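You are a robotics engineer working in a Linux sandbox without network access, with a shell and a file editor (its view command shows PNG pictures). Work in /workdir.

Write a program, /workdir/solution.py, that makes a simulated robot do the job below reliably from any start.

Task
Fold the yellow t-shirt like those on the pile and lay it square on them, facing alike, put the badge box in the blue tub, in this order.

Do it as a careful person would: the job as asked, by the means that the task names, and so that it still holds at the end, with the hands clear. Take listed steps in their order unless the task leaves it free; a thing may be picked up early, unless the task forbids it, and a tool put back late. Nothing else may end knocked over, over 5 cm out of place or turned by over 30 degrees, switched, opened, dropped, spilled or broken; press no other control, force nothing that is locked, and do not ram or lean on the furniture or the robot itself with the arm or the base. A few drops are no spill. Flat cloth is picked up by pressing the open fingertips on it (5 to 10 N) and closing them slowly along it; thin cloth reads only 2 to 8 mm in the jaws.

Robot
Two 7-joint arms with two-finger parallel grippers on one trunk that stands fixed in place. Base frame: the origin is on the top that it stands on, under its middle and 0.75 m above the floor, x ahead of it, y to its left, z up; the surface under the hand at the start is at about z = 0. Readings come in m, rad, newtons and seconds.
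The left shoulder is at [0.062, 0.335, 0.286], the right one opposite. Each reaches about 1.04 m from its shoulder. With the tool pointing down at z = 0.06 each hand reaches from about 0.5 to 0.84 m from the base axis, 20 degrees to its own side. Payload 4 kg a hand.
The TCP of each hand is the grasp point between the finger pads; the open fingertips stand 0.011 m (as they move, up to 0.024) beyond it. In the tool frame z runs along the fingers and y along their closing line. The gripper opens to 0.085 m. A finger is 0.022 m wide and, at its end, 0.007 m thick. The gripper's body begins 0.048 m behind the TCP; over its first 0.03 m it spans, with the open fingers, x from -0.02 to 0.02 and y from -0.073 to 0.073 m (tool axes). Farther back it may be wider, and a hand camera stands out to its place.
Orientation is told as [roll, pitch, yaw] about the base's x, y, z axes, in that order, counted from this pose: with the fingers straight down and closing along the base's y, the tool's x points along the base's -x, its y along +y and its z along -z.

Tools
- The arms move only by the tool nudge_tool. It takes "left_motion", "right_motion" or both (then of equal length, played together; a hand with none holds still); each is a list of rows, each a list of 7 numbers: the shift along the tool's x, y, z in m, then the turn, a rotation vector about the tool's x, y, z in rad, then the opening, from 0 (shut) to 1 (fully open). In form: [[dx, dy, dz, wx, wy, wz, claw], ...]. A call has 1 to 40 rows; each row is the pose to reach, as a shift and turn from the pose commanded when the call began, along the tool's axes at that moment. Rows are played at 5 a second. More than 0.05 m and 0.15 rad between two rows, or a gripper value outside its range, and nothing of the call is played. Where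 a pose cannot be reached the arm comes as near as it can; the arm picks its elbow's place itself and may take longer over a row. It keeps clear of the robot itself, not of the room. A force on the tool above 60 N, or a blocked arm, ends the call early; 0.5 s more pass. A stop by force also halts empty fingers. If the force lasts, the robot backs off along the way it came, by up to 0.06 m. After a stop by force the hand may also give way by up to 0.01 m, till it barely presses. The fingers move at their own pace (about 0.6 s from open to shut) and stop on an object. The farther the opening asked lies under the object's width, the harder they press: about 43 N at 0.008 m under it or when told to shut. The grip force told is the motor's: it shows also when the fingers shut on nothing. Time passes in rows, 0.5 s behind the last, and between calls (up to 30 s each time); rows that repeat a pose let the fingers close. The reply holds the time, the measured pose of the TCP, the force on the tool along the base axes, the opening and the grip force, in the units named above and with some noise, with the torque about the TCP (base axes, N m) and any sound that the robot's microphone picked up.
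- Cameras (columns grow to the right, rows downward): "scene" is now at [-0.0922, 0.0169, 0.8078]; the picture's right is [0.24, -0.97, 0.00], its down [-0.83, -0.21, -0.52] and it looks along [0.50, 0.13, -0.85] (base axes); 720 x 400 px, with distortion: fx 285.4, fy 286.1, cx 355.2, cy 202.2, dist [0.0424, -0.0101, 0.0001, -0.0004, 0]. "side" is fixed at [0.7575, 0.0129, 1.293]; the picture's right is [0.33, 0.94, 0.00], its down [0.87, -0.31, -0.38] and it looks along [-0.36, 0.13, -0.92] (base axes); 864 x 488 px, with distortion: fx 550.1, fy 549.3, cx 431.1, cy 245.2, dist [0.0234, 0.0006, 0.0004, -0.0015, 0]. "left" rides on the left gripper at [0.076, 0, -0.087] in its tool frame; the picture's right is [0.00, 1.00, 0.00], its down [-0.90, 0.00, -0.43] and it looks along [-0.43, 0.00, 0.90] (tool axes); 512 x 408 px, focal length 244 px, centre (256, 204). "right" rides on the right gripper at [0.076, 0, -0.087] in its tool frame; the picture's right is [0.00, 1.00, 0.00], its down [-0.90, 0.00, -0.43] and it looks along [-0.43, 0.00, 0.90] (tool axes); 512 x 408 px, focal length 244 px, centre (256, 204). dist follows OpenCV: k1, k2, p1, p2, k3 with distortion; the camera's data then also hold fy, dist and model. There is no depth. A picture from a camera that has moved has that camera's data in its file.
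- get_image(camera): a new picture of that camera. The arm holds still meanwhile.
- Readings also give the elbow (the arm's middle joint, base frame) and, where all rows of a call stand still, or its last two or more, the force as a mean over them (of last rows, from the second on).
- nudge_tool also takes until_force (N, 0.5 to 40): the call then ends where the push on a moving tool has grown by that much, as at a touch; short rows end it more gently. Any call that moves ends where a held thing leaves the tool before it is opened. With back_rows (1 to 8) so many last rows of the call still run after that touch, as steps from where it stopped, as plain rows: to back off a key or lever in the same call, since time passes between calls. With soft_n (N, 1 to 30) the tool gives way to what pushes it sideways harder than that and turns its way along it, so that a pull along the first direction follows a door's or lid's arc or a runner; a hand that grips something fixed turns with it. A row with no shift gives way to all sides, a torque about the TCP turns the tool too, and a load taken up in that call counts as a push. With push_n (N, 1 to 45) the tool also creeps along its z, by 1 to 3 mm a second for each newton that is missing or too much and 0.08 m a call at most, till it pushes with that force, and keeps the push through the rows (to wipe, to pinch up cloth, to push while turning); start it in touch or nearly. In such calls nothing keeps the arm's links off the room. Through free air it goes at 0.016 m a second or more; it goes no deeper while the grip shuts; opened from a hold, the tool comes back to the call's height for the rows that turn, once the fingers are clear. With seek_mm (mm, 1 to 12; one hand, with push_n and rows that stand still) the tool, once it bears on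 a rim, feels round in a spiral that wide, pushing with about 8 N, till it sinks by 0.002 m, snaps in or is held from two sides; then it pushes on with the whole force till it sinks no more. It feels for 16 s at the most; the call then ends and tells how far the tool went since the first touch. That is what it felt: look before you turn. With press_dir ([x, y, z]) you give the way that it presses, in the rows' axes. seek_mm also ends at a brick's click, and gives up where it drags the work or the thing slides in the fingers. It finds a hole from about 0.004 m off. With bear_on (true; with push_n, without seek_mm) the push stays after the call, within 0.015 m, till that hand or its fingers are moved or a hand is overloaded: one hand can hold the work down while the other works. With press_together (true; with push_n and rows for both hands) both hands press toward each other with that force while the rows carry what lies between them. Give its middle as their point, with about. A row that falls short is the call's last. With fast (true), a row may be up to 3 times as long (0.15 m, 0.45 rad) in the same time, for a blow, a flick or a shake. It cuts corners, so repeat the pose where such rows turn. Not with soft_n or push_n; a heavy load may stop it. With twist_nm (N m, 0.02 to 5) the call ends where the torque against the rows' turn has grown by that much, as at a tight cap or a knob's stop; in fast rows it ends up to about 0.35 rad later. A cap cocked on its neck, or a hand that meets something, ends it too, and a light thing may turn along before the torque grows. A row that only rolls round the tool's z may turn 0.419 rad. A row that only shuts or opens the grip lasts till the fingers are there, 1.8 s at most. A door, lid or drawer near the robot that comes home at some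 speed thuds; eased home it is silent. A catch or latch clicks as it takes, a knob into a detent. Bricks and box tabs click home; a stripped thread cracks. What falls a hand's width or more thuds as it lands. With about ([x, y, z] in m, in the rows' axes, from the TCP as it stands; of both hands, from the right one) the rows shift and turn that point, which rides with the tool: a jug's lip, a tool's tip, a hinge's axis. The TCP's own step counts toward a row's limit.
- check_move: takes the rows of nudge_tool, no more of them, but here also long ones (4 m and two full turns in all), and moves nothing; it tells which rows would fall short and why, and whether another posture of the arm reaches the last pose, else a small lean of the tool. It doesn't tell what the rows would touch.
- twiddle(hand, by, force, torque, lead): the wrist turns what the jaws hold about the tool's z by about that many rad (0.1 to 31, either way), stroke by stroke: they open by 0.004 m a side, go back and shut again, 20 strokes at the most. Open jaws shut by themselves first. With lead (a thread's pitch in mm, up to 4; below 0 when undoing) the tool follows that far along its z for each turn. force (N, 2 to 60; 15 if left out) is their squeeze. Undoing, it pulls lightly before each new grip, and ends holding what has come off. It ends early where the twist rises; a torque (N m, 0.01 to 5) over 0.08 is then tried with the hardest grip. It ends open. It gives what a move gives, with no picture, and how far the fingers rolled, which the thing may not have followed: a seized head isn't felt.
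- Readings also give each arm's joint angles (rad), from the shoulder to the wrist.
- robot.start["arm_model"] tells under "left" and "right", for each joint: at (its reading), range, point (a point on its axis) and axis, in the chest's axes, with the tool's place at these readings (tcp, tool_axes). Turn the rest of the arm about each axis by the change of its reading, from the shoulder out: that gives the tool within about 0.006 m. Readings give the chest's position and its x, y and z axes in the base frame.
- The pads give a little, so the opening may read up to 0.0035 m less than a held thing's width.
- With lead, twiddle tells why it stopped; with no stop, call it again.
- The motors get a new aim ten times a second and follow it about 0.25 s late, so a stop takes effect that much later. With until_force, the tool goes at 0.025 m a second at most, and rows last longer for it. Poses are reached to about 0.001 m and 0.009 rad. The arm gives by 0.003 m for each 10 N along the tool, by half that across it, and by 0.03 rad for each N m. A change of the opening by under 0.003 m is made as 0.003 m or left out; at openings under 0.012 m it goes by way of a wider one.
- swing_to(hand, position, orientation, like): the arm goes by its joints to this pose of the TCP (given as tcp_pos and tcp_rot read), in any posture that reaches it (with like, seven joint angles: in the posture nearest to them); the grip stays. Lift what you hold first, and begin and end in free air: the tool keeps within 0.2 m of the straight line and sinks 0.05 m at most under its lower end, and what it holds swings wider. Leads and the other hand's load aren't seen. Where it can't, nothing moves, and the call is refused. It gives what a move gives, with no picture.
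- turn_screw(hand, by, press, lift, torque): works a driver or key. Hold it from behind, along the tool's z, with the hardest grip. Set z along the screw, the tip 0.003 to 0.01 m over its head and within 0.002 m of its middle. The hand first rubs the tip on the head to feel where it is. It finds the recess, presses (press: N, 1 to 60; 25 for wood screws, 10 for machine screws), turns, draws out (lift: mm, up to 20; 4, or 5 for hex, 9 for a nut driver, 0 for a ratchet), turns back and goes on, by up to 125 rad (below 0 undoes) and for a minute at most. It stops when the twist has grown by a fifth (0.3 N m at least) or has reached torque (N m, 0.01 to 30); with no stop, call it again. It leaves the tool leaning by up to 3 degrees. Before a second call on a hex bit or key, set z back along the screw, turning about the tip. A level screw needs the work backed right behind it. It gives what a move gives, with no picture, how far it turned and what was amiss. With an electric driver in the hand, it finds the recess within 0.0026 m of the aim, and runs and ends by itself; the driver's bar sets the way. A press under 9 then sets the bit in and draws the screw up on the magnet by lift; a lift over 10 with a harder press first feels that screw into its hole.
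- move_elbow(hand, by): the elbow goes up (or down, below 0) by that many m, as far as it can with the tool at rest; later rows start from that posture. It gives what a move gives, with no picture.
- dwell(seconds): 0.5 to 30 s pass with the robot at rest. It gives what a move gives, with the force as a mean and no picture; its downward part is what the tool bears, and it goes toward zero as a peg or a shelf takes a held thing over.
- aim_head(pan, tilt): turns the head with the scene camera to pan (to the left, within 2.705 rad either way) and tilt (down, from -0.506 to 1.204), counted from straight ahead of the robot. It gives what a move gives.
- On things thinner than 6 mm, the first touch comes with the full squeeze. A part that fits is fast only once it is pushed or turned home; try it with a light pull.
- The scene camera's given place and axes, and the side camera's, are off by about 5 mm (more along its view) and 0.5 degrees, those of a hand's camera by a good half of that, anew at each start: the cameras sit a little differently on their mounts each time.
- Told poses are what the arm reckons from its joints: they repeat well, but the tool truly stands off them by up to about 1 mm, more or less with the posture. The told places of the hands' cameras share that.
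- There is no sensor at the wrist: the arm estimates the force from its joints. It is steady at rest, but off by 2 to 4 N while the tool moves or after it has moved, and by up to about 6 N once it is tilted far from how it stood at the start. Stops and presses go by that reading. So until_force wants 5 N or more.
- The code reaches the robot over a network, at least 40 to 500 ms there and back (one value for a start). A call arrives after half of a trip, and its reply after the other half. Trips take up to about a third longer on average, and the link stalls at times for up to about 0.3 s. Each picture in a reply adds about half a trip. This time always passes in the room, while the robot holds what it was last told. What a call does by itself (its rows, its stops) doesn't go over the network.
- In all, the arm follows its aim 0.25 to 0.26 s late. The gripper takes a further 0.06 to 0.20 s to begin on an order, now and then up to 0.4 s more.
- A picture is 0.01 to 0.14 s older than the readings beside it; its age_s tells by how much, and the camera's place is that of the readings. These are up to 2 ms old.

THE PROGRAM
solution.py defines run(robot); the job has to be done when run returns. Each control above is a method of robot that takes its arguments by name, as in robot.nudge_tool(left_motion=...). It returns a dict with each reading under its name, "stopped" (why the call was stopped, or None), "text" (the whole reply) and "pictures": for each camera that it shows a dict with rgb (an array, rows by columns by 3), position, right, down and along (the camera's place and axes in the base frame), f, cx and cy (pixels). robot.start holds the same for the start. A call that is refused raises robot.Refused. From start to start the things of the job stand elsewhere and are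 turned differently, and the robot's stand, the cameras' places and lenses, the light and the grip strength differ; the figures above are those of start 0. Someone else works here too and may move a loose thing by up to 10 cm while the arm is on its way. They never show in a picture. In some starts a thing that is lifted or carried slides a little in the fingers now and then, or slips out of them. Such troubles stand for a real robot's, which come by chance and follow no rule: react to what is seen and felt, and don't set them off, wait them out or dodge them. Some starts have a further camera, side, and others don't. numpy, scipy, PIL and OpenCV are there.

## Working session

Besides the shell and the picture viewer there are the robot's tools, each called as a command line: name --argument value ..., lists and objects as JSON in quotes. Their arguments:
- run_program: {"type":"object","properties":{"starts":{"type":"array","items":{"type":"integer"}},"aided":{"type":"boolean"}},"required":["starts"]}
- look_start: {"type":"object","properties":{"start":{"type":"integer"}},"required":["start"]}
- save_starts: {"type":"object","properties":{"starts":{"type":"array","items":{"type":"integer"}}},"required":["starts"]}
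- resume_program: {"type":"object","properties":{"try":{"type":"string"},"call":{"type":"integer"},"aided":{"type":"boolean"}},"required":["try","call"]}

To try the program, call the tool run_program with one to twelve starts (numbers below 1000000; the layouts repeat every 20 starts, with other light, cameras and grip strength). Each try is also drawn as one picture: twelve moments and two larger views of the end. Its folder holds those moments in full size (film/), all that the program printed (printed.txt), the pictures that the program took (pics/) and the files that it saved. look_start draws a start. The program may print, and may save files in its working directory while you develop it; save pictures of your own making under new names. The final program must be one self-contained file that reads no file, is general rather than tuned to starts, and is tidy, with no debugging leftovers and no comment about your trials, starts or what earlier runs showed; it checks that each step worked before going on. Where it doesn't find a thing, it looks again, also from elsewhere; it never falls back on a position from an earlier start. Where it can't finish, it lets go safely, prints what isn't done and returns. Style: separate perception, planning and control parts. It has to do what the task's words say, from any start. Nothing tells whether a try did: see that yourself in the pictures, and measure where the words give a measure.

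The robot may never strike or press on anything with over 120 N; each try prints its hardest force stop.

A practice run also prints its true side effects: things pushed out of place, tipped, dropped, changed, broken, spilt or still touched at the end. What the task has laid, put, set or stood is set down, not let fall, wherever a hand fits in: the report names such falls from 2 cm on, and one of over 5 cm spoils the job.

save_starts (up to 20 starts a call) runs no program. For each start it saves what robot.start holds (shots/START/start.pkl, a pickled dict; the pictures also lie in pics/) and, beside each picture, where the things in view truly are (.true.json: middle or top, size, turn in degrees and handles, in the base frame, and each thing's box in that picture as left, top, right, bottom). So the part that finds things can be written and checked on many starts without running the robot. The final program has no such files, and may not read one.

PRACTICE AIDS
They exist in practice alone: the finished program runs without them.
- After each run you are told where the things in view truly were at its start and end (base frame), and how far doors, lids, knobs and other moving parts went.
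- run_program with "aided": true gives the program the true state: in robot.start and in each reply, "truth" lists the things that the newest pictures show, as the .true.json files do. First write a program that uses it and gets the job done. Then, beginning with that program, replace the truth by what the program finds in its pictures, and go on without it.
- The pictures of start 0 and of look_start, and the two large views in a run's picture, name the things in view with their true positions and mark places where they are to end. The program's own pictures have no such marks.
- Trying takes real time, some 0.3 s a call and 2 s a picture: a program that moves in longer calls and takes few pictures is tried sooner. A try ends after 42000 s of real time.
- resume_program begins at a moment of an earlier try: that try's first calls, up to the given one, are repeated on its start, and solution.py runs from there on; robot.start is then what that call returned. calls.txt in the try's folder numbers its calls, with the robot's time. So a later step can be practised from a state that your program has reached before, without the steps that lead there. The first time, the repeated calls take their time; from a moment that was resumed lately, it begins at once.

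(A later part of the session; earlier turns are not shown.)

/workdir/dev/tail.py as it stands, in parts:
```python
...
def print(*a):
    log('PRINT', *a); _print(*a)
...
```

```bash
cd /workdir/sim; cat cloth.py go.py lab2.py two.sh ck.sh mont.py tops.py
```

```text
"""local stand-in cloth: small-step position based dynamics"""
import numpy as np,cv2
from scipy.spatial import Delaunay
from jit import jit,I,F,V
HALF=[(0,.03),(.04,.024),(.074,0),(.201,.055),(.367,.174),(.275,.298),(.24,.281),(.232,.45),(.228,.675)]
OUT=np.array(HALF+[(-u,v) for u,v in HALF[:0:-1]])
def mesh(s):
    B=[]
    for a,b in zip(OUT,np.roll(OUT,-1,0)):
        n=max(1,round(np.linalg.norm(b-a)/s)); B+=[a+(b-a)*k/n for k in range(n)]
    c=(OUT*1000).astype(np.float32); rng=np.random.default_rng(0)
    for j,v in enumerate(np.arange(0,.7,s*.866)):
        for u in np.arange(-20,21)*s+j%2*s/2:
            if cv2.pointPolygonTest(c,(u*1000,v*1000),True)>550*s: B.append(np.array([u,v])+rng.normal(0,.06*s,2))
    U=np.array(B); T=Delaunay(U).simplices
    ar=lambda t:((U[t[1]]-U[t[0]])[0]*(U[t[2]]-U[t[0]])[1]-(U[t[1]]-U[t[0]])[1]*(U[t[2]]-U[t[0]])[0])/2
    T=np.array([t if ar(t)>0 else t[::-1] for t in T if abs(ar(t))>1e-6 and cv2.pointPolygonTest(c,tuple(U[t].mean(0)*1000),True)>.5])
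    ed={}
    for t in T:
        for k in range(3): ed.setdefault(tuple(sorted((t[k],t[k-1]))),[]).append(t[k-2])
    return U,T,ed
SP=.022; UV,TRI,_ed=mesh(SP); N=len(UV); NT=len(TRI); NE=len(_ed)
H=.0004; HH=H*H; SUB=10; GH=H*H*9.81; TH=.003; MASS=.15/N
def coloured(L):
    L=list(L); out=[]
    while L:
        used=set(); rest=[]
        for e in L:
            if used&set(e): rest.append(e)
            else: out.append(e); used|=set(e)
        L=rest
    return out
EDG=np.array(coloured(sorted(_ed,key=lambda e:np.random.default_rng(e[0]*7919+e[1]).random())))
POS=V(N); PRE=V(N); DV=V(N); ACC=V(N); MOV=V(N); HELD=I(N); RUV=V(N); RUV[:,:2]=UV
E0=I(NE); E1=I(NE); EL=F(NE); E0[:],E1[:]=EDG.T; EL[:]=np.linalg.norm(UV[E0]-UV[E1],axis=1)
T0=I(NT); T1=I(NT); T2=I(NT); T0[:],T1[:],T2[:]=TRI.T
_b=[(e[0],e[1],*o) for e,o in _ed.items() if len(o)==2]; NB=len(_b); BI=I(NB*4); BI[:]=np.ravel(_b); BW=V(NB)
for k,q in enumerate(_b):
    x=UV[list(q)]; cr=lambda a,b:abs(a[0]*b[1]-a[1]*b[0]); cot=lambda a,b:a@b/cr(a,b)
    e0,e1,e2,e3,e4=x[1]-x[0],x[2]-x[0],x[3]-x[0],x[2]-x[1],x[3]-x[1]
    c1,c2,c3,c4=cot(e0,e1),cot(e0,e2),cot(-e0,e3),cot(-e0,e4)
    BW[k]=np.array([c3+c4,c1+c2,-c1-c3,-c2-c4])*np.sqrt(1/((cr(e0,e1)+cr(e0,e2))/2))
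AREA=.365/N
PAR=F(16); CNT=I(16)   # PAR: 0 bend,1 mu cloth,2 mu table,3 damping,4 compression,5 max speed^2 ; CNT: 0 self,1 obstacle,2 caps,3 boxes,4 attach,5 frames
def params(lb=.012,mu=.7,mut=.7,damp=1.5,comp=.01): PAR[:5]=[lb**3*9.81/AREA*HH,mu,mut,1-damp*H,comp]
params()
UP=V(4); UP[0,2]=1; UP[1,:3]=[1,1,1]; UP[2,:3]=[1,37,1369]
MC=12000; CI=I(MC*4); CW=V(MC); CN=V(MC)
OI=I(MC*2); OW=V(MC); ON=V(MC); OV=V(MC); OD=F(MC)
CA=V(64); CB=V(64); CAV=V(64); CBV=V(64); CR=F(64); CMU=F(64); CSKIP=I(64)
BC=V(16); BX=V(16); BY=V(16); BS=V(16); BV=V(16)
AI=I(3000); AW=V(1000); AT=V(1000); AV=V(1000); AF=V(1000)
EYE=V(4); EYE[:]=np.eye(4)
HEAD=I(8192); NEXT=I(N); CAP=25*GH
@jit
def rebuild():
    for i in range(8192): HEAD[i]=-1
    lo=POS[0]; hi=lo
    for i in range(N):
        p=POS[i]; lo=min(lo,p); hi=max(hi,p)
        k=int(dot(floor(p*30.0),UP[2]))&8191; NEXT[i]=HEAD[k]; HEAD[k]=i; ACC[i]=0.0-UP[0]*GH
    BS[15]=lo; BC[15]=hi
    n=0
    for t in range(NT):
        i0=T0[t]; i1=T1[t]; i2=T2[t]
        a=POS[i0]; b=POS[i1]; c=POS[i2]
        lo=min(a,min(b,c))-0.006; hi=max(a,max(b,c))+0.006
        b=b-a; c=c-a; m=cross(b,c); q=dot(m,m)
        if q<2e-9: continue
        gb=cross(c,m); gb=gb/q; gc=cross(m,b); gc=gc/q; m=m/sqrt(q)
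        f=floor(lo*30.0); k0=int(dot(f,UP[2])); f=floor(hi*30.0)-f
        nx=int(X(f))+1; ny=int(Y(f))*37+1; nz=int(Z(f))*1369+1
        for kz in range(0,nz,1369):
            for ky in range(0,ny,37):
                for kx in range(nx):
                    j=HEAD[(k0+kx+ky+kz)&8191]
                    while j>=0:
                        p=POS[j]
                        if inside(p,lo,hi) and j!=i0 and j!=i1 and j!=i2:
                            p=p-a; u=dot(p,gb); v=dot(p,gc); d=dot(p,m)
                            if min(min(u,v),1.0-u-v)>-0.08 and abs(d)<0.006 and n<MC and HELD[j]+HELD[i0]+HELD[i1]+HELD[i2]<2:
                                k=n*4; CI[k]=j; CI[k+1]=i0; CI[k+2]=i1; CI[k+3]=i2
                                w=1.0-u-v
                                CW[n]=EYE[0]*w+EYE[1]*u+EYE[2]*v+EYE[3]/(1.0+u*u+v*v+w*w)
                                if d>0.0: CN[n]=m
                                else: CN[n]=-m
                                n+=1
                        j=NEXT[j]
    CNT[0]=n
@jit
def obstacles():
    for k in range(NB):
        j=k*4; i0=BI[j]; i1=BI[j+1]; i2=BI[j+2]; i3=BI[j+3]; w=BW[k]
        a=POS[i0]+DV[i0]*25.0
        c=(POS[i1]+DV[i1]*25.0-a)*Y(w)+(POS[i2]+DV[i2]*25.0-a)*Z(w)+(POS[i3]+DV[i3]*25.0-a)*W(w); c=c*PAR[0]
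        ACC[i0]-=c*X(w); ACC[i1]-=c*Y(w); ACC[i2]-=c*Z(w); ACC[i3]-=c*W(w)
    n=0
    for k in range(CNT[3]):
        a=BX[k]; b=BY[k]; s=BS[k]
        for i in range(N):
            p=POS[i]-BC[k]; z=Z(p)-Z(s)
            if z>0.008: continue
            u=dot(p,a); v=dot(p,b); x=abs(u)-X(s); y=abs(v)-Y(s)
            if max(x,y)>0.008 or z<-0.06 or n>=MC: continue
            m=a*(max(x,0.0)*u/abs(u))+b*(max(y,0.0)*v/abs(v))+UP[0]*max(z,0.0); d=sqrt(dot(m,m))
            if d>1e-5: m=m/d
            elif z>max(x,y): m=UP[0]; d=z
            elif x>y: m=a*(u/abs(u)); d=x
            else: m=b*(v/abs(v)); d=y
            j=n*2; OI[j]=i; OI[j+1]=i; OW[n]=EYE[0]+EYE[2]+EYE[3]*PAR[2]; ON[n]=m; OV[n]=BV[k]; OD[n]=dot(m,POS[i])-d+0.001; n+=1
    for k in range(CNT[2]):
        a=CA[k]; b=CB[k]; r=CR[k]; lo=min(a,b)-r-0.025; hi=max(a,b)+r+0.025
        CA[k]=a+CAV[k]*10.0; CB[k]=b+CBV[k]*10.0
        p=max(lo-BC[15],BS[15]-hi)
        if max(X(p),max(Y(p),Z(p)))>0.0: continue
        b=b-a; bb=dot(b,b)+1e-9
        for e in range(NE):
            i0=E0[e]; p=POS[i0]
            if inside(p,lo,hi):
                i1=E1[e]
                if CSKIP[k]>0 and HELD[i0]+HELD[i1]>0: continue
                c=POS[i1]-p; m=p-a; cc=dot(c,c)+1e-9; x=dot(c,b); y=dot(c,m); z=dot(b,m)
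                u=min(1.0,max(0.0,(x*z-y*bb)/(cc*bb-x*x+1e-12)))
                v=min(1.0,max(0.0,(x*u+z)/bb)); u=min(1.0,max(0.0,(x*v-y)/cc))
                m=m+c*u-b*v; d=sqrt(dot(m,m))+1e-7
                if d<r+0.005 and n<MC:
                    m=m/d; j=n*2; OI[j]=i0; OI[j+1]=i1; w=1.0-u
                    OW[n]=EYE[0]*w+EYE[1]*u+EYE[2]/(u*u+w*w)+EYE[3]*CMU[k]; ON[n]=m; OV[n]=CAV[k]*(1.0-v)+CBV[k]*v; OD[n]=dot(m,p+c*u)+min(r-d,0.0005); n+=1
    CNT[1]=n
@jit
def steps():
    for s in range(SUB):
        for i in range(N):
            p=POS[i]; PRE[i]=p; POS[i]=p+min(0.0012,max(-0.0012,DV[i]))*PAR[3]+ACC[i]
        for e in range(NE):
            i=E0[e]; j=E1[e]; a=POS[i]; b=POS[j]; d=b-a; q=0.5-0.5*EL[e]/sqrt(dot(d,d)+1e-10)
            q=max(q,max(q,-0.5)*PAR[4]); d=d*q; POS[i]=a+d; POS[j]=b-d
        for k in range(CNT[0]):
            e=k*4; i=CI[e]; j=CI[e+1]; i1=CI[e+2]; i2=CI[e+3]; w=CW[k]; m=CN[k]
            p=POS[i]; a=POS[j]-p; b=POS[i1]-p; c=POS[i2]-p
            d=a*X(w)+b*Y(w)+c*Z(w); q=TH+dot(d,m)
            if q>0.0:
                q=min(q,CAP); p=PRE[i]
                d=d-((PRE[j]-p)*X(w)+(PRE[i1]-p)*Y(w)+(PRE[i2]-p)*Z(w)); d=d-m*dot(d,m)
                d=(m*q+d*min(1.0,PAR[1]*q*rsqrt(dot(d,d)+1e-20)))*W(w)
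                POS[i]+=d; POS[j]-=d*X(w); POS[i1]-=d*Y(w); POS[i2]-=d*Z(w)
        for k in range(CNT[1]):
            e=k*2; i=OI[e]; j=OI[e+1]; w=OW[k]; m=ON[k]; c=OV[k]; q=OD[k]+dot(c,m); OD[k]=q
            p=POS[i]*X(w)+POS[j]*Y(w); q=q-dot(p,m)
            if q>0.0:
                d=PRE[i]*X(w)+PRE[j]*Y(w)-p+c; d=d-m*dot(d,m)
                d=(m*q+d*min(1.0,W(w)*q*rsqrt(dot(d,d)+1e-20)))*Z(w)
                POS[i]+=d*X(w); POS[j]+=d*Y(w)
        for k in range(CNT[4]):
            e=k*3; i=AI[e]; j=AI[e+1]; i1=AI[e+2]; w=AW[k]; p=AT[k]+AV[k]; AT[k]=p
            d=(p-POS[i]*X(w)-POS[j]*Y(w)-POS[i1]*Z(w))*W(w); AF[k]+=d
            POS[i]+=d*X(w); POS[j]+=d*Y(w); POS[i1]+=d*Z(w)
        for i in range(N): DV[i]=POS[i]-PRE[i]
    # viscosity along the mesh takes out the ringing
    for e in range(NE):
        i=E0[e]; j=E1[e]; d=(DV[j]-DV[i])*0.02; DV[i]+=d; DV[j]-=d
def frames(n):
    for _ in range(n): rebuild(); obstacles(); steps()
# material sample points (for grips)
_w=np.array([[4,1,1],[1,4,1],[1,1,4],[2,2,2],[3,3,0],[0,3,3],[3,0,3]])/6
SI=np.vstack([np.repeat(TRI,len(_w),0),np.repeat(np.arange(N),3).reshape(-1,3)]); SW=np.vstack([np.tile(_w,(NT,1)),np.tile([1.,0,0],(N,1))])
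_,_k=np.unique(np.round((UV[SI]*SW[...,None]).sum(1),5),axis=0,return_index=True); SI,SW=SI[_k],SW[_k]; SUV=(UV[SI]*SW[...,None]).sum(1)
def samples(k=slice(None)): return np.einsum('ij,ijk->ik',SW[k],POS[:,:3][SI[k]])
def vertex(u,v): return int(np.argmin(np.hypot(UV[:,0]-u,UV[:,1]-v)))
if __name__=='__main__':
    import time
    print(N,NT,NE,NB,len(SI))
    BC[0,:3]=[0,0,-.02]; BX[0,0]=1; BY[0,1]=1; BS[0,:3]=[2,2,.02]; CNT[3]=1
    POS[:,:2]=UV; POS[:,2]=.8+np.random.rand(N)*1e-3; k=vertex(.228,.675); AI[:3]=k; AW[0]=[1,0,0,1]; AT[0]=POS[k]; CNT[4]=1
    for it in range(8):
        if it==5: CNT[4]=0
        t=time.time(); frames(250); print(round(time.time()-t,3),CNT[:2],POS[:,:3].min(0),POS[:,:3].max(0),np.abs(DV).max()/H,np.abs(DV).mean()/H)
    # cantilever check
    for lb in(.008,.012,.02):
        params(lb=lb,damp=8); POS[:,:2]=UV; POS[:,2]=.5; DV[:]=0; ks=np.where(UV[:,1]<.675-.06)[0]; ks=ks[UV[ks,1]>.5]; fx=np.where(UV[:,1]<.5)[0]
        for _ in range(400): frames(1); POS[ks,:2]=UV[ks]; POS[ks,2]=.5; DV[ks]=0; POS[fx,:2]=UV[fx]; POS[fx,2]=.5; DV[fx]=0
        print(lb,POS[vertex(0,.675)])
"""run the whole program in the stand-in"""
import os,sys,time,shutil,glob,traceback,re
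os.environ['OMP_NUM_THREADS']=os.environ['OPENBLAS_NUM_THREADS']='1'
from world import *
cv2.setNumThreads(1)
import mont
np.set_printoptions(precision=3,suppress=True,linewidth=200)
for _f in sorted(glob.glob('/workdir/src/?_*.py')): exec(compile(open(_f).read(),_f,'exec'))
def brief(x):
    if isinstance(x,Block): return f'B({x.origin} {x.angle:.0f} {x.size})'
    if isinstance(x,Warp): return f'W({x.world((0,0))} {x.angle:.0f} {x.stretch:.2f})'
    if isinstance(x,Place): return f'P({x.origin} {x.angle:.0f})'
    if isinstance(x,(tuple,list)): return '('+','.join(map(brief,x))+')'
    if isinstance(x,float): return f'{x:.3f}'
    return str(x) if isinstance(x,(str,int,np.ndarray,type(None),np.bool_)) else ''
R=None; STOP=[None,1]; QUIET=[False]
class Stop(BaseException): pass
def trace(owner,name,state=False):
    get=(lambda:getattr(owner,name)) if owner else (lambda:globals()[name]); fn=get()
    def w(*a,**k):
        if QUIET[0]: return fn(*a,**k)
        if state: checkpoint(name,a[0])
        try: r=fn(*a,**k)
        except Trouble as e: print(f'[{R.calls}] t={R.t:.0f} {name} TROUBLE {e}'); raise
        print(f'[{R.calls}] t={R.t:.0f}/{R.awake:.0f} {name} {brief(r)}',*([{h:R.held_uv(h).mean(0).tolist() and np.round(R.held_uv(h).mean(0),2).tolist() for h in HANDS if len(R.h[h].att)}] if owner is Folder else []))
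        if name==STOP[0]: STOP[1]-=1
        if STOP[1]<=0: raise Stop()
        return r
    setattr(owner,name,w) if owner else globals().__setitem__(name,w)
def checkpoint(name,f):
    R.save(f'{R.out}/ck{R.calls:03d}.pkl'); pickle.dump(({k:v for k,v in f.desk.__dict__.items() if k!='rig'},f.rig.now),open(f'{R.out}/ck{R.calls:03d}.st','wb'))
for n in('pick_up','find_tip','take_tip','hand_over','take_corners','take_side','spread','take_far_side','fold_in_half','lay_on_pile','pinch','put_down'): trace(Folder,n)
trace(Folder,'next_step',True)
for n in('survey','find_basket','slide_basket','slide_board','slide_tray','put_box_in_tub'): trace(Desk,n)
for n in('assess','find_doubled_shirt'): trace(None,n)
_find=Cloth.find
def _f(self,length):
    pl,m=_find(self,length); outline=along_outline(shirt_outline(length),.02)
    if not QUIET[0]:
        im=np.dstack([self.mask*200,self.ink*255,~self.seen*100]).astype(np.uint8); cv2.polylines(im,[np.rint(((pl.world(outline)-TABLE[0])/CELL)[:,::-1]).astype(np.int32)],True,(0,255,255)); im=im[::-1,::-1].copy()
        cv2.putText(im,f'{m:.2f} {pl.angle:.0f} {pl.stretch:.2f}',(4,350),0,.8,(0,255,0),2); cv2.imwrite(f'{R.out}/m{R.calls:03d}_{outline[:,1].max():.2f}.png',im)
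    return pl,m
Cloth.find=_f
_ft=Folder.take_tip
def _take_tip(self,holder):
    if R.fresh: R.rehang(holder); R.idle(.4)
    return _ft(self,holder)
Folder.take_tip=_take_tip
_pd=Folder.put_down; NTR=[0]
def _put_down(self):
    NTR[0]-=1
    if NTR[0]<0: raise Stop()
    return _pd(self)
Folder.put_down=_put_down
def outline(res=.002):
    P=C.POS[:,:2]; o=P.min(0)-.02; m=np.zeros((np.ptp(P,axis=0)[::-1]/res+21).astype(int),np.uint8)
    for t in C.TRI: cv2.fillConvexPoly(m,np.rint((P[t]-o)/res).astype(np.int32),1)
    return m,o,res
def score(r):
    T=r.th['pile']; L=T.local(C.POS[:,:3]); a=np.c_[-L[:,1],L[:,0]]; n=T.local(r.point(0,.03))
    print('RESULT x',a[:,0].min().round(3),a[:,0].max().round(3),'y',a[:,1].min().round(3),a[:,1].max().round(3),'size',np.ptp(a,axis=0),'neck',np.array([-n[1],n[0]]),'top',C.POS[:,2].max().round(3))
    print({k:(np.round(T.c-T.c0,3).tolist()) for k,T in r.th.items()})
def go(n,stop=None,ck=None,tag='',times=1,troubles=0,fresh=True,dense=0,layers=9,**par):
    global R; NTR[0]=troubles; out=f'/workdir/sim/o/{n}{tag}'; STOP[:]=stop,times
    if ck: state=open(ck[:-3]+'st','rb').read(); shutil.copy(ck,f'/tmp/ck{os.getpid()}.pkl')
    shutil.rmtree(out,ignore_errors=True); os.makedirs(out); par={'lb':.018,'comp':.03,**par}; R=Robot(n,out=out,**par); t=time.time()
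    R.fresh=fresh; R.dense=dense; R.layers=layers
    try:
        if ck:
            R.load(f'/tmp/ck{os.getpid()}.pkl'); R.fresh=fresh; R.dense=dense; R.layers=layers; C.params(**{**R.par,**par}); rig=Rig(R); d,rig.now=pickle.loads(state); desk=Desk(rig); desk.__dict__.update(d); Folder(rig,desk).fold()
        else: run(R)
    except Stop: pass
    except Exception: print(traceback.format_exc()[-700:])
    for h in HANDS:
        Q=np.array([q for c,k,q,d in R.qlog if k==h]); D=[(abs(d).max().round(2),c,int(abs(d).argmax())) for c,k,q,d in R.qlog if k==h]; print(h,'q',Q.min(0).round(1),Q.max(0).round(1),'steps',sorted({c:(float(a),c,j) for a,c,j in sorted(D)}.values())[::-1][:4])
    score(R); print('wall',round(time.time()-t),'sim',round(R.t),'awake',round(R.awake)); return R
if __name__=='__main__':
    go(int(sys.argv[1]),**eval('dict('+','.join(sys.argv[2:])+')'))
import go as G
from go import *
def setup(n=0,quiet=True,**par):
    R=Robot(n,verbose=not quiet,**par); G.R=R; R.fresh=True; R.th['basket'].c[1]=-.375
    for k in('tray','box'): R.th[k].c[:2]=.66,.57
    rig=Rig(R); desk=Desk(rig); f=Folder(rig,desk); T=R.th['pile']; b=R.th['basket']
    desk.pile=Block(T.c[0],T.c[1],np.degrees(T.yaw)-90,(.363,.287,.045)); desk.basket=Block(b.c[0],b.c[1],0,BASKET)
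    C.POS[:,1]-=.27; C.POS[:,2]+=.0
    for h in HANDS: rig.swing(h,upright(h,(.42,.3*SIDE[h],.3),0.,OPEN))
    rig.aim_head((0.55,0.085,0.07)); return R,rig,desk,f
def flat(R,xc,y0,up,rev=False):
    C.POS[:,0]=xc+(-1 if up!=rev else 1)*C.UV[:,0]; C.POS[:,1]=y0+(.675-C.UV[:,1] if rev else C.UV[:,1]); C.POS[:,2]=.001; C.DV[:]=0; R.quiet=0
def txt(im,t): im=im[...,::-1].copy(); cv2.putText(im,t,(4,16),0,.55,(0,255,0),2); return im
def top(R,c=(.42,.15),span=.95,t=''): return txt(RD.render(RD.lookat(np.array([c[0]-.001,c[1],3.]),(*c,0),480*3/span,(480,400)),(480,400),R.parts(False)[:-14]),t)
def look(R,o,c,span=.6,t='',arms=False):
    o=np.array(c)+np.array(o,float); return txt(RD.render(RD.lookat(o,c,480*np.linalg.norm(o-c)/span,(480,400)),(480,400),R.parts(arms)),t)
def flatness():
    best=None
    for m in(1,-1):
        U=C.UV*[m,1]; k=abs(C.UV[:,0])<.2; A=U[k]-U[k].mean(0); B=C.POS[k,:2]-C.POS[k,:2].mean(0); a=np.arctan2((A[:,0]*B[:,1]-A[:,1]*B[:,0]).sum(),(A*B).sum()); e=np.linalg.norm(A@Rz(a)[:2,:2].T-B,axis=1)
        if best is None or e.mean()<best[0]: best=(e.mean(),e.max(),np.degrees(a))
    return f'e{best[0]*1000:.0f}/{best[1]*1000:.0f} a{wrap(best[2],180):.0f}'
def par(fn,args,cols,w=330):
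    for k in range(2):
        if os.fork()==0:
            out=[]
            for a in args[k::2]:
                try: out.append(fn(*a))
                except BaseException: print(a,traceback.format_exc()[-500:]); out.append([np.zeros((400,480,3),np.uint8)])
            pickle.dump(out,open(f'/tmp/par{k}.pkl','wb')); sys.stdout.flush(); os._exit(0)
    os.wait(); os.wait(); Q=[pickle.load(open(f'/tmp/par{k}.pkl','rb')) for k in range(2)]
    ims=[im for i in range(len(args)) for im in Q[i%2][i//2]]; mont.montage(ims,cols,w,labels=['']*len(ims))
G.QUIET[0]=True
def resume(name,**par):
    R,rig,desk,f=setup(); R.load(name+'.pkl'); C.params(**{**R.par,**par}); rig.now=pickle.load(open(name+'.st','rb')); rig.state=R.start; return R,rig,desk,f
def slide(R,desk,y):
    d=y-R.th['pile'].c[1]
    for k in('pile','board'): R.th[k].c[1]+=d
    desk.pile.origin[1]=y; R.by=R.th['board'].c[1]
def final(R):
    T=R.th['pile']; L=T.local(C.POS[:,:3]); a=np.c_[-L[:,1],L[:,0]]; n=T.local(R.point(0,.03))
    return f'x{a[:,0].min()*1e3+181:.0f},{a[:,0].max()*1e3-181:.0f} y{a[:,1].min()*1e3+143:.0f},{a[:,1].max()*1e3-143:.0f} n{n[0]*1e3:.0f} h{C.POS[:,2].max()*1e3-45:.0f}'
#!/bin/bash
# two.sh N1 N2 args...
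a=$1; b=$2; shift 2
timeout 500 python go.py $a "$@" > a.txt 2>&1 &
timeout 500 python go.py $b "$@" > b.txt 2>&1
wait; for f in a.txt b.txt; do tail -n ${T:-30} $f | cut -c1-200; echo ----; done
#!/bin/bash
# ck.sh prefix N1 N2 args...
p=$1; a=$2; b=$3; shift 3
timeout 500 python go.py $a "ck='/tmp/$p$a.pkl'" "$@" > a.txt 2>&1 &
timeout 500 python go.py $b "ck='/tmp/$p$b.pkl'" "$@" > b.txt 2>&1
wait; for f in a.txt b.txt; do tail -n ${T:-30} $f | cut -c1-200; echo ----; done
import sys,glob,cv2,numpy as np,os
def montage(files,cols,w,out='/workdir/sim/v.png',labels=None):
    ims=[]
    for i,f in enumerate(files):
        im=cv2.imread(f) if isinstance(f,str) else f
        h=int(w*im.shape[0]/im.shape[1]); im=cv2.resize(im,(w,h),interpolation=cv2.INTER_AREA if w<im.shape[1] else cv2.INTER_CUBIC)
        lab=labels[i] if labels else (f.split('runs/')[-1].replace('/pics/',' ').replace('.png','').replace('start','s') if isinstance(f,str) else str(i))
        cv2.putText(im,lab,(3,14),0,.5,(0,255,0),1); ims.append(im)
    h=max(i.shape[0] for i in ims); ims=[np.vstack([i,np.zeros((h-i.shape[0],w,3),np.uint8)]) for i in ims]
    while len(ims)%cols: ims.append(np.zeros_like(ims[0]))
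    cv2.imwrite(out,np.vstack([np.hstack(ims[i:i+cols]) for i in range(0,len(ims),cols)]))
if __name__=='__main__':
    montage([f for a in sys.argv[3:] for f in sorted(glob.glob(a))],int(sys.argv[1]),int(sys.argv[2]))
"""montage of frames at which given trace lines were printed"""
import sys,glob,re,cv2,mont
ims=[];labs=[]
key=sys.argv[1]; cols=int(sys.argv[2]); w=int(sys.argv[3])
for a in sys.argv[4:]:
    log,d=a.split(':')
    for l in open(log):
        m=re.match(r'\[(\d+)\]',l)
        if m and re.search(key,l):
            fs=[f for f in sorted(glob.glob(f'o/{d}/f*.jpg')) if int(f.split('/f')[-1][:3])<=int(m[1])]
            im=cv2.imread(fs[-1]); ims.append(im[360:]); labs.append(d+' '+l[:60].strip())
mont.montage(ims,cols,w,labels=labs)
```

```bash
cd /workdir; grep -n -A22 "def pinch" runs/004_start0/solution.py | cut -c1-220; for l in 0 1 2 3 4 5 6 7 8 9 10 11; do grep -i -h -B1 -A2 "pinch" runs/004_start$l/printed.txt | cut -c1-260 | head -8; done | head -70
```

```text
115:def pinch(B,h,tip,v,extra={}):
116-    along=LANE%2; c=tip-v*(0.025 if not along else 0.018)
117-    az=azim(h,c); xdir=np.degrees(np.arctan2(v[1],v[0]))+90*along
118-    roll=(az-xdir+90)%180-90; el=steep(h,(*c,.03),.725)
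119-    if el<90: roll=0
120-    g=0.7
121-    B.play({h:pose(h,(*c,.09),roll,el,g=g),**extra},{h:pose(h,(*c,.024),roll,el,g=g),'step':.035})
122-    if LANE%4<2:
123-        B.play({h:B.at(h),'n':2},{h:B.at(h,g=0),'n':5},push_n=7)
124-    else:
125-        B.play({h:B.at(h,z=.0165)},{h:B.at(h,z=.0215,g=0.25),'n':2},{h:B.at(h,z=.022,g=0)})
126-def which(B,h):
127-    d=np.linalg.norm(np.array(B.truth['own_corners'])-B.c[h][:3],axis=1); print('  ',h,'dist to corners',d); return d.argmin()
128-def regrasp(B,h,top):
129-    o=OTHER[h]; s=SIDE[o]
130-    look=pose(o,(.40,.25+s*.2,.36),0,90,g=.7)
131-    park=pose(o,(.36,.55 if s>0 else -.35,.36),0,90,g=1)
132-    B.play({o:B.at(o,g=.8),h:B.at(h,.02),'n':2},{o:B.at(o,.12,g=1),h:B.at(h,.12)},{h:pose(h,(.47,.16,top)),o:park},{'n':1,h:pose(h,(.47,.16,top))})
133-    L=hang_low(B,h); B.pic('side'); which(B,h)
134-    T=np.array([.45,.36 if s>0 else .13]); run=min(.3,L-.12)
135-    B.play({h:pose(h,(*T,L+.02))},{h:pose(h,(T[0],T[1]-s*(run+.05),L-run)),o:pose(o,(T[0]-.03,T[1]+s*.05,.28),0,90,g=.7),'step':.06})
136-    tip,v=find_tip(B,o,np.array([0,s])); B.pic('side')
137-    pinch(B,o,tip,v); return L
```

```bash
cd /workdir; sed -n '/> \[56\] take_side/,$p' runs/006_start0/log.txt | cut -c1-250; python - <<'E'
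import json
for l in open('/workdir/runs/006_start0/calls.jsonl'):
    d=json.loads(l)
    if d['n']==63: print(d['r']['text']); print(d['kw'])
E
```

```text
> [56] take_side
   [57] nudge_tool 15 {'fast': True} t=112.0 dt=4.5 real=508 23:09 
        l [0.216 0.528 0.037] F[ 1.3 -1.5 -0.4] w=0.0024 g=42.7 q[-0.6  0.6  0.5  2.4 -0.6  0.5 -0. ]
        r [ 0.221 -0.212  0.039] F[-1.  -0.4  2.2] w=0.0029 g=10.0 q[ 0.8  0.6  0.2  2.4 -0.2  0.6 -2. ]
   [58] get_image  {'camera': 'scene'} t=112.0 dt=0.0 real=56 23:10 
< [58] t=112.0 find_doubled_shirt (0.841,left,42.566,P([ 0.498 -0.096] 43),P([-0.068 -0.096] -43))
   [59] nudge_tool 5  t=114.9 dt=2.9 real=373 23:17 
        r [ 0.221 -0.211  0.148] F[2.  1.3 1.9] w=0.0403 g=0.1 q[ 0.9  0.3  0.3  2.2 -0.1  1.  -2.1]
   [60] nudge_tool 9 {'fast': True} t=118.0 dt=3.1 real=367 23:23 
        r [0.545 0.143 0.323] F[ 1.1 -1.7  1.5] w=0.0852 g=0.0 q[ 0.6  0.9 -0.8  0.5  0.7  1.6 -0.2]
   [61] get_image  {'camera': 'right'} t=118.0 dt=0.0 real=24 23:23 
> [61] pinch
   [62] nudge_tool 7 {'fast': True} t=120.7 dt=2.7 real=185 23:26 
        r [0.581 0.147 0.024] F[ 1.8 -1.  -0.1] w=0.0499 g=0.1 q[ 0.7  1.3 -0.1  0.6  0.1  1.3 -1. ]
   [63] nudge_tool 6 {'push_n': 8.0} t=128.7 dt=8.0 real=897 23:41 
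        r [0.582 0.149 0.026] F[-1.8 -1.7  8. ] w=0.0043 g=6.4 q[ 0.7  1.3 -0.1  0.6  0.1  1.3 -1. ]
< [63] t=128.7 pinch None
< [63] t=128.7 take_side (,left)
   [64] get_image  {'camera': 'side'} t=128.7 dt=0.0 real=72 23:42 
> [64] spread
   [65] nudge_tool 24 {'fast': True} t=135.6 dt=6.9 real=859 23:57 
        l [0.769 0.4   0.644] F[-1.4 -2.3  0.9] w=0.0024 g=42.8 q[ 0.2  0.5  0.7  0.6 -0.5  1.2 -1.3]
        r [ 0.792 -0.131  0.636] F[-1.7  0.4  0.8] w=0.0041 g=5.1 q[ 0.3  0.5  0.1  0.6 -0.1  1.  -1.2]
   [66] get_image  {'camera': 'scene'} t=135.6 dt=0.0 real=26 23:57 
   [67] nudge_tool 5 {'until_force': 6} t=137.9 dt=2.3 real=149 00:00 
        l [0.768 0.423 0.643] F[ 0.6 -3.3 -0.1] w=0.0024 g=43.1 q[ 0.1  0.5  0.7  0.6 -0.5  1.2 -1.3]
        r [ 0.789 -0.154  0.643] F[0.  1.4 0.2] w=0.0041 g=5.6 q[ 0.3  0.5  0.1  0.6 -0.   1.  -1.2]
   [68] nudge_tool 17 {'fast': True} t=142.3 dt=4.4 real=322 00:05 
        l [0.211 0.429 0.035] F[-0.6 -3.8  1.1] w=0.0024 g=42.7 q[-0.2  0.7  0.5  2.4 -0.5  0.7 -0.5]
        r [ 0.227 -0.144  0.034] F[0.8 1.2 2.5] w=0.0041 g=5.1 q[ 0.8  0.5 -0.   2.4  0.   0.4 -1.8]
   [69] nudge_tool 5  t=144.5 dt=2.2 real=152 00:07 
        l [0.211 0.43  0.144] F[-1.8 -2.6 -1.8] w=0.0403 g=0.0 q[ 0.   0.3  0.8  2.3 -0.2  1.  -0.7]
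        r [ 0.227 -0.145  0.144] F[ 0.8 -1.2  0.8] w=0.0401 g=0.0 q[ 0.8  0.2 -0.   2.2  0.   0.8 -1.8]
< [69] t=144.5 spread None
   [70] get_image  {'camera': 'side'} t=144.5 dt=0.0 real=21 00:08 
< [70] t=144.5 next_step False
> [70] next_step
   [71] nudge_tool 5 {'fast': True} t=147.1 dt=2.6 real=48 00:09 
        l [0.433 0.34  0.443] F[-2.8  1.  -2. ] w=0.0847 g=0.0 q[ 0.5  0.2  0.6  1.3 -0.1  1.7 -1.4]
        r [ 0.43  -0.122  0.444] F[ 1.3 -0.9  2.3] w=0.0847 g=0.0 q[ 0.6  0.3  0.2  1.1 -0.   1.8 -2. ]
   [72] get_image  {'camera': 'left'} t=147.1 dt=0.0 real=3 00:09 
   [73] get_image  {'camera': 'right'} t=147.1 dt=0.0 real=4 00:09 
   [74] get_image  {'camera': 'scene'} t=147.1 dt=0.0 real=4 00:09 
  fit 0.36 match 0.70 W([ 0.389 -0.204] -5 1.07) area 0.237 print True
  fit 0.68 match 0.92 W([ 0.403 -0.208] 3 0.74) area 0.237 print True
< [74] t=147.1 assess (flat,W([ 0.403 -0.208] 3 0.74))
> [74] fold_in_half
> [74] pinch
   [75] nudge_tool 11 {'fast': True} t=151.9 dt=4.8 real=59 00:10 
        l [0.6   0.094 0.025] F[-1.2 -0.6 -1. ] w=0.0504 g=0.1 q[ 0.5  1.   0.2  1.3 -0.2  0.9 -0.4]
        r [0.201 0.076 0.026] F[-0.2 -1.   2.7] w=0.0504 g=0.0 q[ 1.1  0.7 -0.2  1.9  0.2  0.5 -1.4]
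   [76] nudge_tool 6 {'push_n': 8.0} t=159.7 dt=7.8 real=804 00:23 
        l [0.602 0.094 0.026] F[-0.2 -1.3  7.9] w=0.0048 g=12.7 q[ 0.5  1.   0.2  1.3 -0.2  0.9 -0.4]
        r [0.202 0.076 0.028] F[ 1.3 -1.5  7.7] w=0.0043 g=43.0 q[ 1.1  0.7 -0.2  1.9  0.2  0.5 -1.4]
< [76] t=159.7 pinch None
STOPPED Fri Jan  1 00:23:41 2027
END 159.7 Fri Jan  1 00:23:41 2027
t: 128.7
left_tcp_pos: [0.216, 0.5283, 0.0378]
left_tcp_rot: [-0.077, -0.104, -1.571]
left_force: [0.9, -1.1, -0.3]
left_mean force: [0.81, -0.98, -0.41]
left_wrist_torque: [0.26, 0.29, -0.12]
left_width: 0.0024
left_grip_force: 42.9
left_joint angles: [-0.55, 0.562, 0.485, 2.368, -0.574, 0.464, -0.04]
left_elbow: [0.25, 0.4538, 0.6399]
right_tcp_pos: [0.5818, 0.1495, 0.0265]
right_tcp_rot: [0.0, 0.03, 2.934]
right_force: [-1.8, -1.7, 8.0]
right_mean force: [-1.28, -1.83, 8.14]
right_wrist_torque: [0.27, 0.07, 0.1]
right_width: 0.0043
right_grip_force: 6.4
right_joint angles: [0.731, 1.257, -0.086, 0.578, 0.11, 1.293, -0.995]
right_elbow: [0.3609, -0.0669, 0.4169]
right joints allow a turn about the tool's z of: [2.269, -4.189]
chest position: [-0.0, -0.0001, 0.2858]
chest axes: [[1.0, 0.0, 0.0001], [0.0, 1.0, 0.0], [-0.0001, 0.0, 1.0]]
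head pan, tilt: [0.119, 0.846]
{'push_n': 8.0, 'right_motion': [[0.0, 0.0, 0.0, 0.0, 0.0, 0.0, 0.5882352941176471], [0.0, 0.0, 0.0, 0.0, 0.0, 0.0, 0.5882352941176471], [0.0, 0.0, 0.0, 0.0, 0.0, 0.0, 0.44117647058823534], [0.0, 0.0, 0.0, 0.0, 0.0, 0.0, 0.29411764705882354], [0.0, 0.0, 0.0, 0.0, 0.0, 0.0, 0.14705882352941177], [0.0, 0.0, 0.0, 0.0, 0.0, 0.0, 0.0]]}
```

```bash
cd /workdir; cat > dev/tr.py <<'E'
import json,sys,glob,numpy as np
np.set_printoptions(precision=3,suppress=True,linewidth=220)
def load(run,l): return [json.loads(x) for x in open(glob.glob(f'/workdir/runs/{run}_*start{l}')[0]+'/calls.jsonl')]
def shirt(d):
    for t in d.get('r',{}).get('truth') or []:
        if t['name']=='yellow t-shirt': return t
if __name__=='__main__':
    run,l,a,b=sys.argv[1],*map(int,sys.argv[2:5])
    for d in load(run,l):
        t=shirt(d)
        if a<=d['n']<=b and t: print(d['n'],d['name'],np.array(t['own_corners']).ravel(),'neck',t.get('neck'),t.get('top_z'))
E
python dev/tr.py 006 5 63 77; python dev/tr.py 006 9 51 62;  python dev/tr.py 006 0 49 54; for l in 1 2 3 4 6 7 8 10 11; do grep -A2 "< .*find_tip" runs/006_start$l/log.txt | tail -3 | cut -c1-90 | grep -v nudge; n=$(grep "< .*find_tip" runs/006_start$l/log.txt | tail -1 | grep -o -E '\[[0-9]+\]' | head -1 | tr -d '[]'); python dev/tr.py 006 $l $n $n; done
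```

```text
63 get_image [ 0.608 -0.011  0.54   0.597  0.094  1.002  0.542  0.165  0.435  0.668  0.144  0.2  ] neck [0.56, 0.119, 0.289] 1.002
64 get_image [ 0.605 -0.013  0.541  0.597  0.094  1.002  0.541  0.167  0.435  0.67   0.138  0.2  ] neck [0.561, 0.12, 0.289] 1.002
65 nudge_tool [ 0.6   -0.014  0.541  0.597  0.094  1.002  0.539  0.166  0.435  0.67   0.133  0.199] neck [0.561, 0.118, 0.289] 1.002
66 nudge_tool [ 0.6   -0.014  0.541  0.597  0.094  1.002  0.539  0.166  0.435  0.67   0.133  0.199] neck [0.561, 0.118, 0.289] 1.002
67 get_image [ 0.601 -0.014  0.541  0.597  0.093  1.002  0.539  0.167  0.436  0.67   0.133  0.2  ] neck [0.561, 0.118, 0.289] 1.002
68 get_image [ 0.601 -0.014  0.541  0.597  0.093  1.002  0.539  0.166  0.436  0.67   0.134  0.199] neck [0.561, 0.118, 0.289] 1.002
69 get_image [ 0.6   -0.014  0.541  0.597  0.094  1.002  0.539  0.166  0.435  0.67   0.133  0.199] neck [0.561, 0.118, 0.289] 1.002
70 get_image [ 0.601 -0.014  0.541  0.597  0.094  1.002  0.539  0.166  0.435  0.67   0.133  0.199] neck [0.561, 0.118, 0.289] 1.002
71 nudge_tool [ 0.601 -0.014  0.541  0.597  0.093  1.002  0.539  0.166  0.435  0.67   0.133  0.199] neck [0.561, 0.118, 0.289] 1.002
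72 nudge_tool [ 0.601 -0.014  0.541  0.597  0.093  1.002  0.539  0.166  0.436  0.67   0.134  0.2  ] neck [0.561, 0.118, 0.289] 1.002
73 get_image [ 0.601 -0.014  0.541  0.597  0.093  1.002  0.539  0.166  0.436  0.67   0.134  0.199] neck [0.561, 0.118, 0.289] 1.002
74 get_image [ 0.6   -0.014  0.541  0.597  0.094  1.002  0.539  0.166  0.435  0.67   0.133  0.199] neck [0.561, 0.118, 0.289] 1.002
75 get_image [ 0.601 -0.014  0.541  0.597  0.094  1.002  0.539  0.166  0.435  0.67   0.132  0.199] neck [0.561, 0.117, 0.289] 1.002
76 get_image [ 0.601 -0.014  0.541  0.597  0.094  1.002  0.538  0.166  0.435  0.67   0.133  0.199] neck [0.561, 0.118, 0.289] 1.002
77 nudge_tool [ 0.601 -0.014  0.541  0.597  0.094  1.002  0.539  0.166  0.435  0.67   0.133  0.199] neck [0.561, 0.118, 0.289] 1.002
51 get_image [ 0.575 -0.002  0.547  0.587  0.109  0.995  0.53   0.161  0.421  0.693  0.128  0.193] neck [0.599, 0.134, 0.276] 0.995
52 get_image [ 0.579 -0.007  0.547  0.587  0.109  0.995  0.523  0.163  0.422  0.685  0.115  0.192] neck [0.594, 0.123, 0.275] 0.995
53 get_image [ 0.589 -0.023  0.548  0.587  0.109  0.995  0.522  0.159  0.422  0.669  0.105  0.19 ] neck [0.58, 0.114, 0.274] 0.995
54 get_image [ 0.598 -0.014  0.547  0.587  0.109  0.995  0.521  0.155  0.421  0.659  0.105  0.189] neck [0.571, 0.108, 0.274] 0.995
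55 get_image [ 0.612 -0.008  0.546  0.587  0.109  0.995  0.527  0.158  0.421  0.661  0.133  0.191] neck [0.573, 0.111, 0.274] 0.995
56 get_image [ 0.613 -0.011  0.546  0.587  0.109  0.995  0.53   0.163  0.421  0.668  0.148  0.193] neck [0.578, 0.119, 0.274] 0.995
57 get_image [ 0.609 -0.009  0.545  0.587  0.109  0.995  0.53   0.166  0.422  0.673  0.151  0.194] neck [0.582, 0.122, 0.274] 0.995
58 get_image [ 0.605 -0.01   0.546  0.587  0.109  0.995  0.529  0.163  0.421  0.674  0.145  0.193] neck [0.583, 0.121, 0.274] 0.995
59 nudge_tool [ 0.604 -0.011  0.546  0.587  0.109  0.995  0.529  0.162  0.421  0.669  0.132  0.191] neck [0.578, 0.116, 0.274] 0.995
60 nudge_tool [ 0.604 -0.011  0.546  0.587  0.108  0.995  0.528  0.161  0.421  0.669  0.132  0.191] neck [0.579, 0.116, 0.274] 0.995
61 get_image [ 0.605 -0.012  0.546  0.587  0.108  0.995  0.528  0.162  0.421  0.67   0.133  0.192] neck [0.579, 0.116, 0.274] 0.995
62 get_image [ 0.605 -0.012  0.546  0.587  0.109  0.995  0.529  0.161  0.421  0.668  0.133  0.191] neck [0.578, 0.116, 0.274] 0.995
49 get_image [0.683 0.066 0.525 0.618 0.088 0.993 0.565 0.027 0.446 0.612 0.039 0.199] neck [0.524, 0.152, 0.297] 0.996
50 get_image [0.681 0.069 0.525 0.618 0.088 0.993 0.574 0.029 0.447 0.609 0.043 0.198] neck [0.533, 0.128, 0.295] 0.996
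51 get_image [0.68  0.063 0.525 0.618 0.088 0.993 0.564 0.032 0.446 0.606 0.041 0.198] neck [0.538, 0.13, 0.295] 0.996
52 get_image [0.679 0.057 0.525 0.618 0.088 0.993 0.559 0.033 0.446 0.605 0.041 0.199] neck [0.537, 0.148, 0.296] 0.996
53 nudge_tool [0.669 0.084 0.524 0.618 0.088 0.993 0.569 0.023 0.447 0.643 0.137 0.202] neck [0.549, 0.102, 0.295] 0.996
54 get_image [0.669 0.085 0.524 0.618 0.088 0.993 0.569 0.023 0.447 0.643 0.137 0.202] neck [0.549, 0.102, 0.295] 0.996
< [68] t=107.9 find_tip [0.591 0.06  0.189]
        r [0.591 0.057 0.189] F[ 1.3  0.6 -1.5] w=0.0019 g=29.2 q[-0.1  1.1 -0.5  1.9 -2.2
68 get_image [ 0.556 -0.002  0.536  0.588  0.094  0.994  0.527  0.143  0.418  0.617  0.121  0.184] neck [0.606, 0.124, 0.271] 0.994
< [72] t=119.7 find_tip [0.608 0.079 0.226]
        r [0.606 0.074 0.226] F[-0.6  0.  -1.6] w=0.0037 g=40.5 q[-0.   1.  -0.5  1.9 -2.2
72 get_image [0.659 0.102 0.537 0.592 0.098 0.996 0.555 0.17  0.427 0.578 0.05  0.192] neck [0.578, 0.081, 0.281] 0.996
< [62] t=122.1 find_tip [0.579 0.176 0.244]
        r [0.579 0.172 0.243] F[-3.1  1.4  2.1] w=0.004 g=36.0 q[ 0.2  1.  -0.6  1.8 -2.4 
62 get_image [0.57  0.002 0.555 0.571 0.106 0.997 0.549 0.121 0.414 0.577 0.003 0.194] neck [0.548, 0.159, 0.276] 0.997
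< [68] t=103.0 find_tip [0.659 0.089 0.231]
        r [0.657 0.084 0.233] F[ 0.1 -0.9 -1.7] w=0.0036 g=33.9 q[ 0.   1.  -0.4  1.7 -2.1
68 get_image [0.692 0.014 0.547 0.581 0.097 0.995 0.557 0.021 0.422 0.614 0.039 0.19 ] neck [0.543, 0.15, 0.272] 0.995
< [66] t=102.6 find_tip [0.604 0.045 0.204]
        r [0.603 0.04  0.205] F[-4.2  1.8  2.8] w=0.0028 g=30.6 q[-0.1  1.1 -0.4  1.9 -2.1
66 get_image [0.605 0.082 0.541 0.585 0.101 0.998 0.565 0.137 0.418 0.536 0.041 0.195] neck [0.58, 0.139, 0.277] 0.998
< [62] t=116.5 find_tip [0.605 0.066 0.209]
        r [0.605 0.064 0.209] F[-0.2 -1.  -3.8] w=0.0024 g=23.0 q[-0.   1.1 -0.4  1.9 -2.2
62 get_image [ 0.614 -0.012  0.546  0.595  0.106  0.999  0.521  0.102  0.426  0.617  0.094  0.196] neck [0.623, 0.146, 0.283] 0.999
< [72] t=108.7 find_tip [0.625 0.084 0.229]
        r [0.623 0.081 0.229] F[ 2.  -1.   1.7] w=0.0025 g=25.3 q[-0.   1.  -0.5  1.8 -2.2
72 get_image [0.625 0.145 0.553 0.585 0.11  0.998 0.51  0.156 0.429 0.637 0.048 0.198] neck [0.535, 0.12, 0.283] 0.998
< [68] t=119.1 find_tip [0.599 0.018 0.197]
        r [0.598 0.014 0.198] F[0.7 0.7 0.1] w=0.0023 g=31.9 q[-0.1  1.1 -0.4  1.9 -2.   1
68 get_image [0.553 0.03  0.544 0.577 0.097 0.993 0.542 0.145 0.418 0.598 0.032 0.188] neck [0.651, 0.186, 0.283] 0.993
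< [106] t=168.5 find_tip [ 0.612 -0.082  0.251]
        l [ 0.612 -0.077  0.25 ] F[ 1.2 -4.7  1.3] w=0.0024 g=35.2 q[ 2.9 -1.1  2.4  1.9 -
106 get_image [ 0.64  -0.103  0.23   0.545 -0.011  0.328  0.592 -0.092  0.83   0.7   -0.018  0.43 ] neck [0.591, -0.1, 0.709] 0.864
```

```bash
cd /workdir; python dev/pick.py 006@0,4,6 3 560 'assess-1:scene:120,20,620,330' 'assess-1:left' 'assess-1:right' >/dev/null; python dev/pick.py 006@0,4,6 3 560 'assess#1-1:scene:120,20,620,330' 'assess#1-1:left' 'assess#1-1:right'
```

```text
(no output)
```

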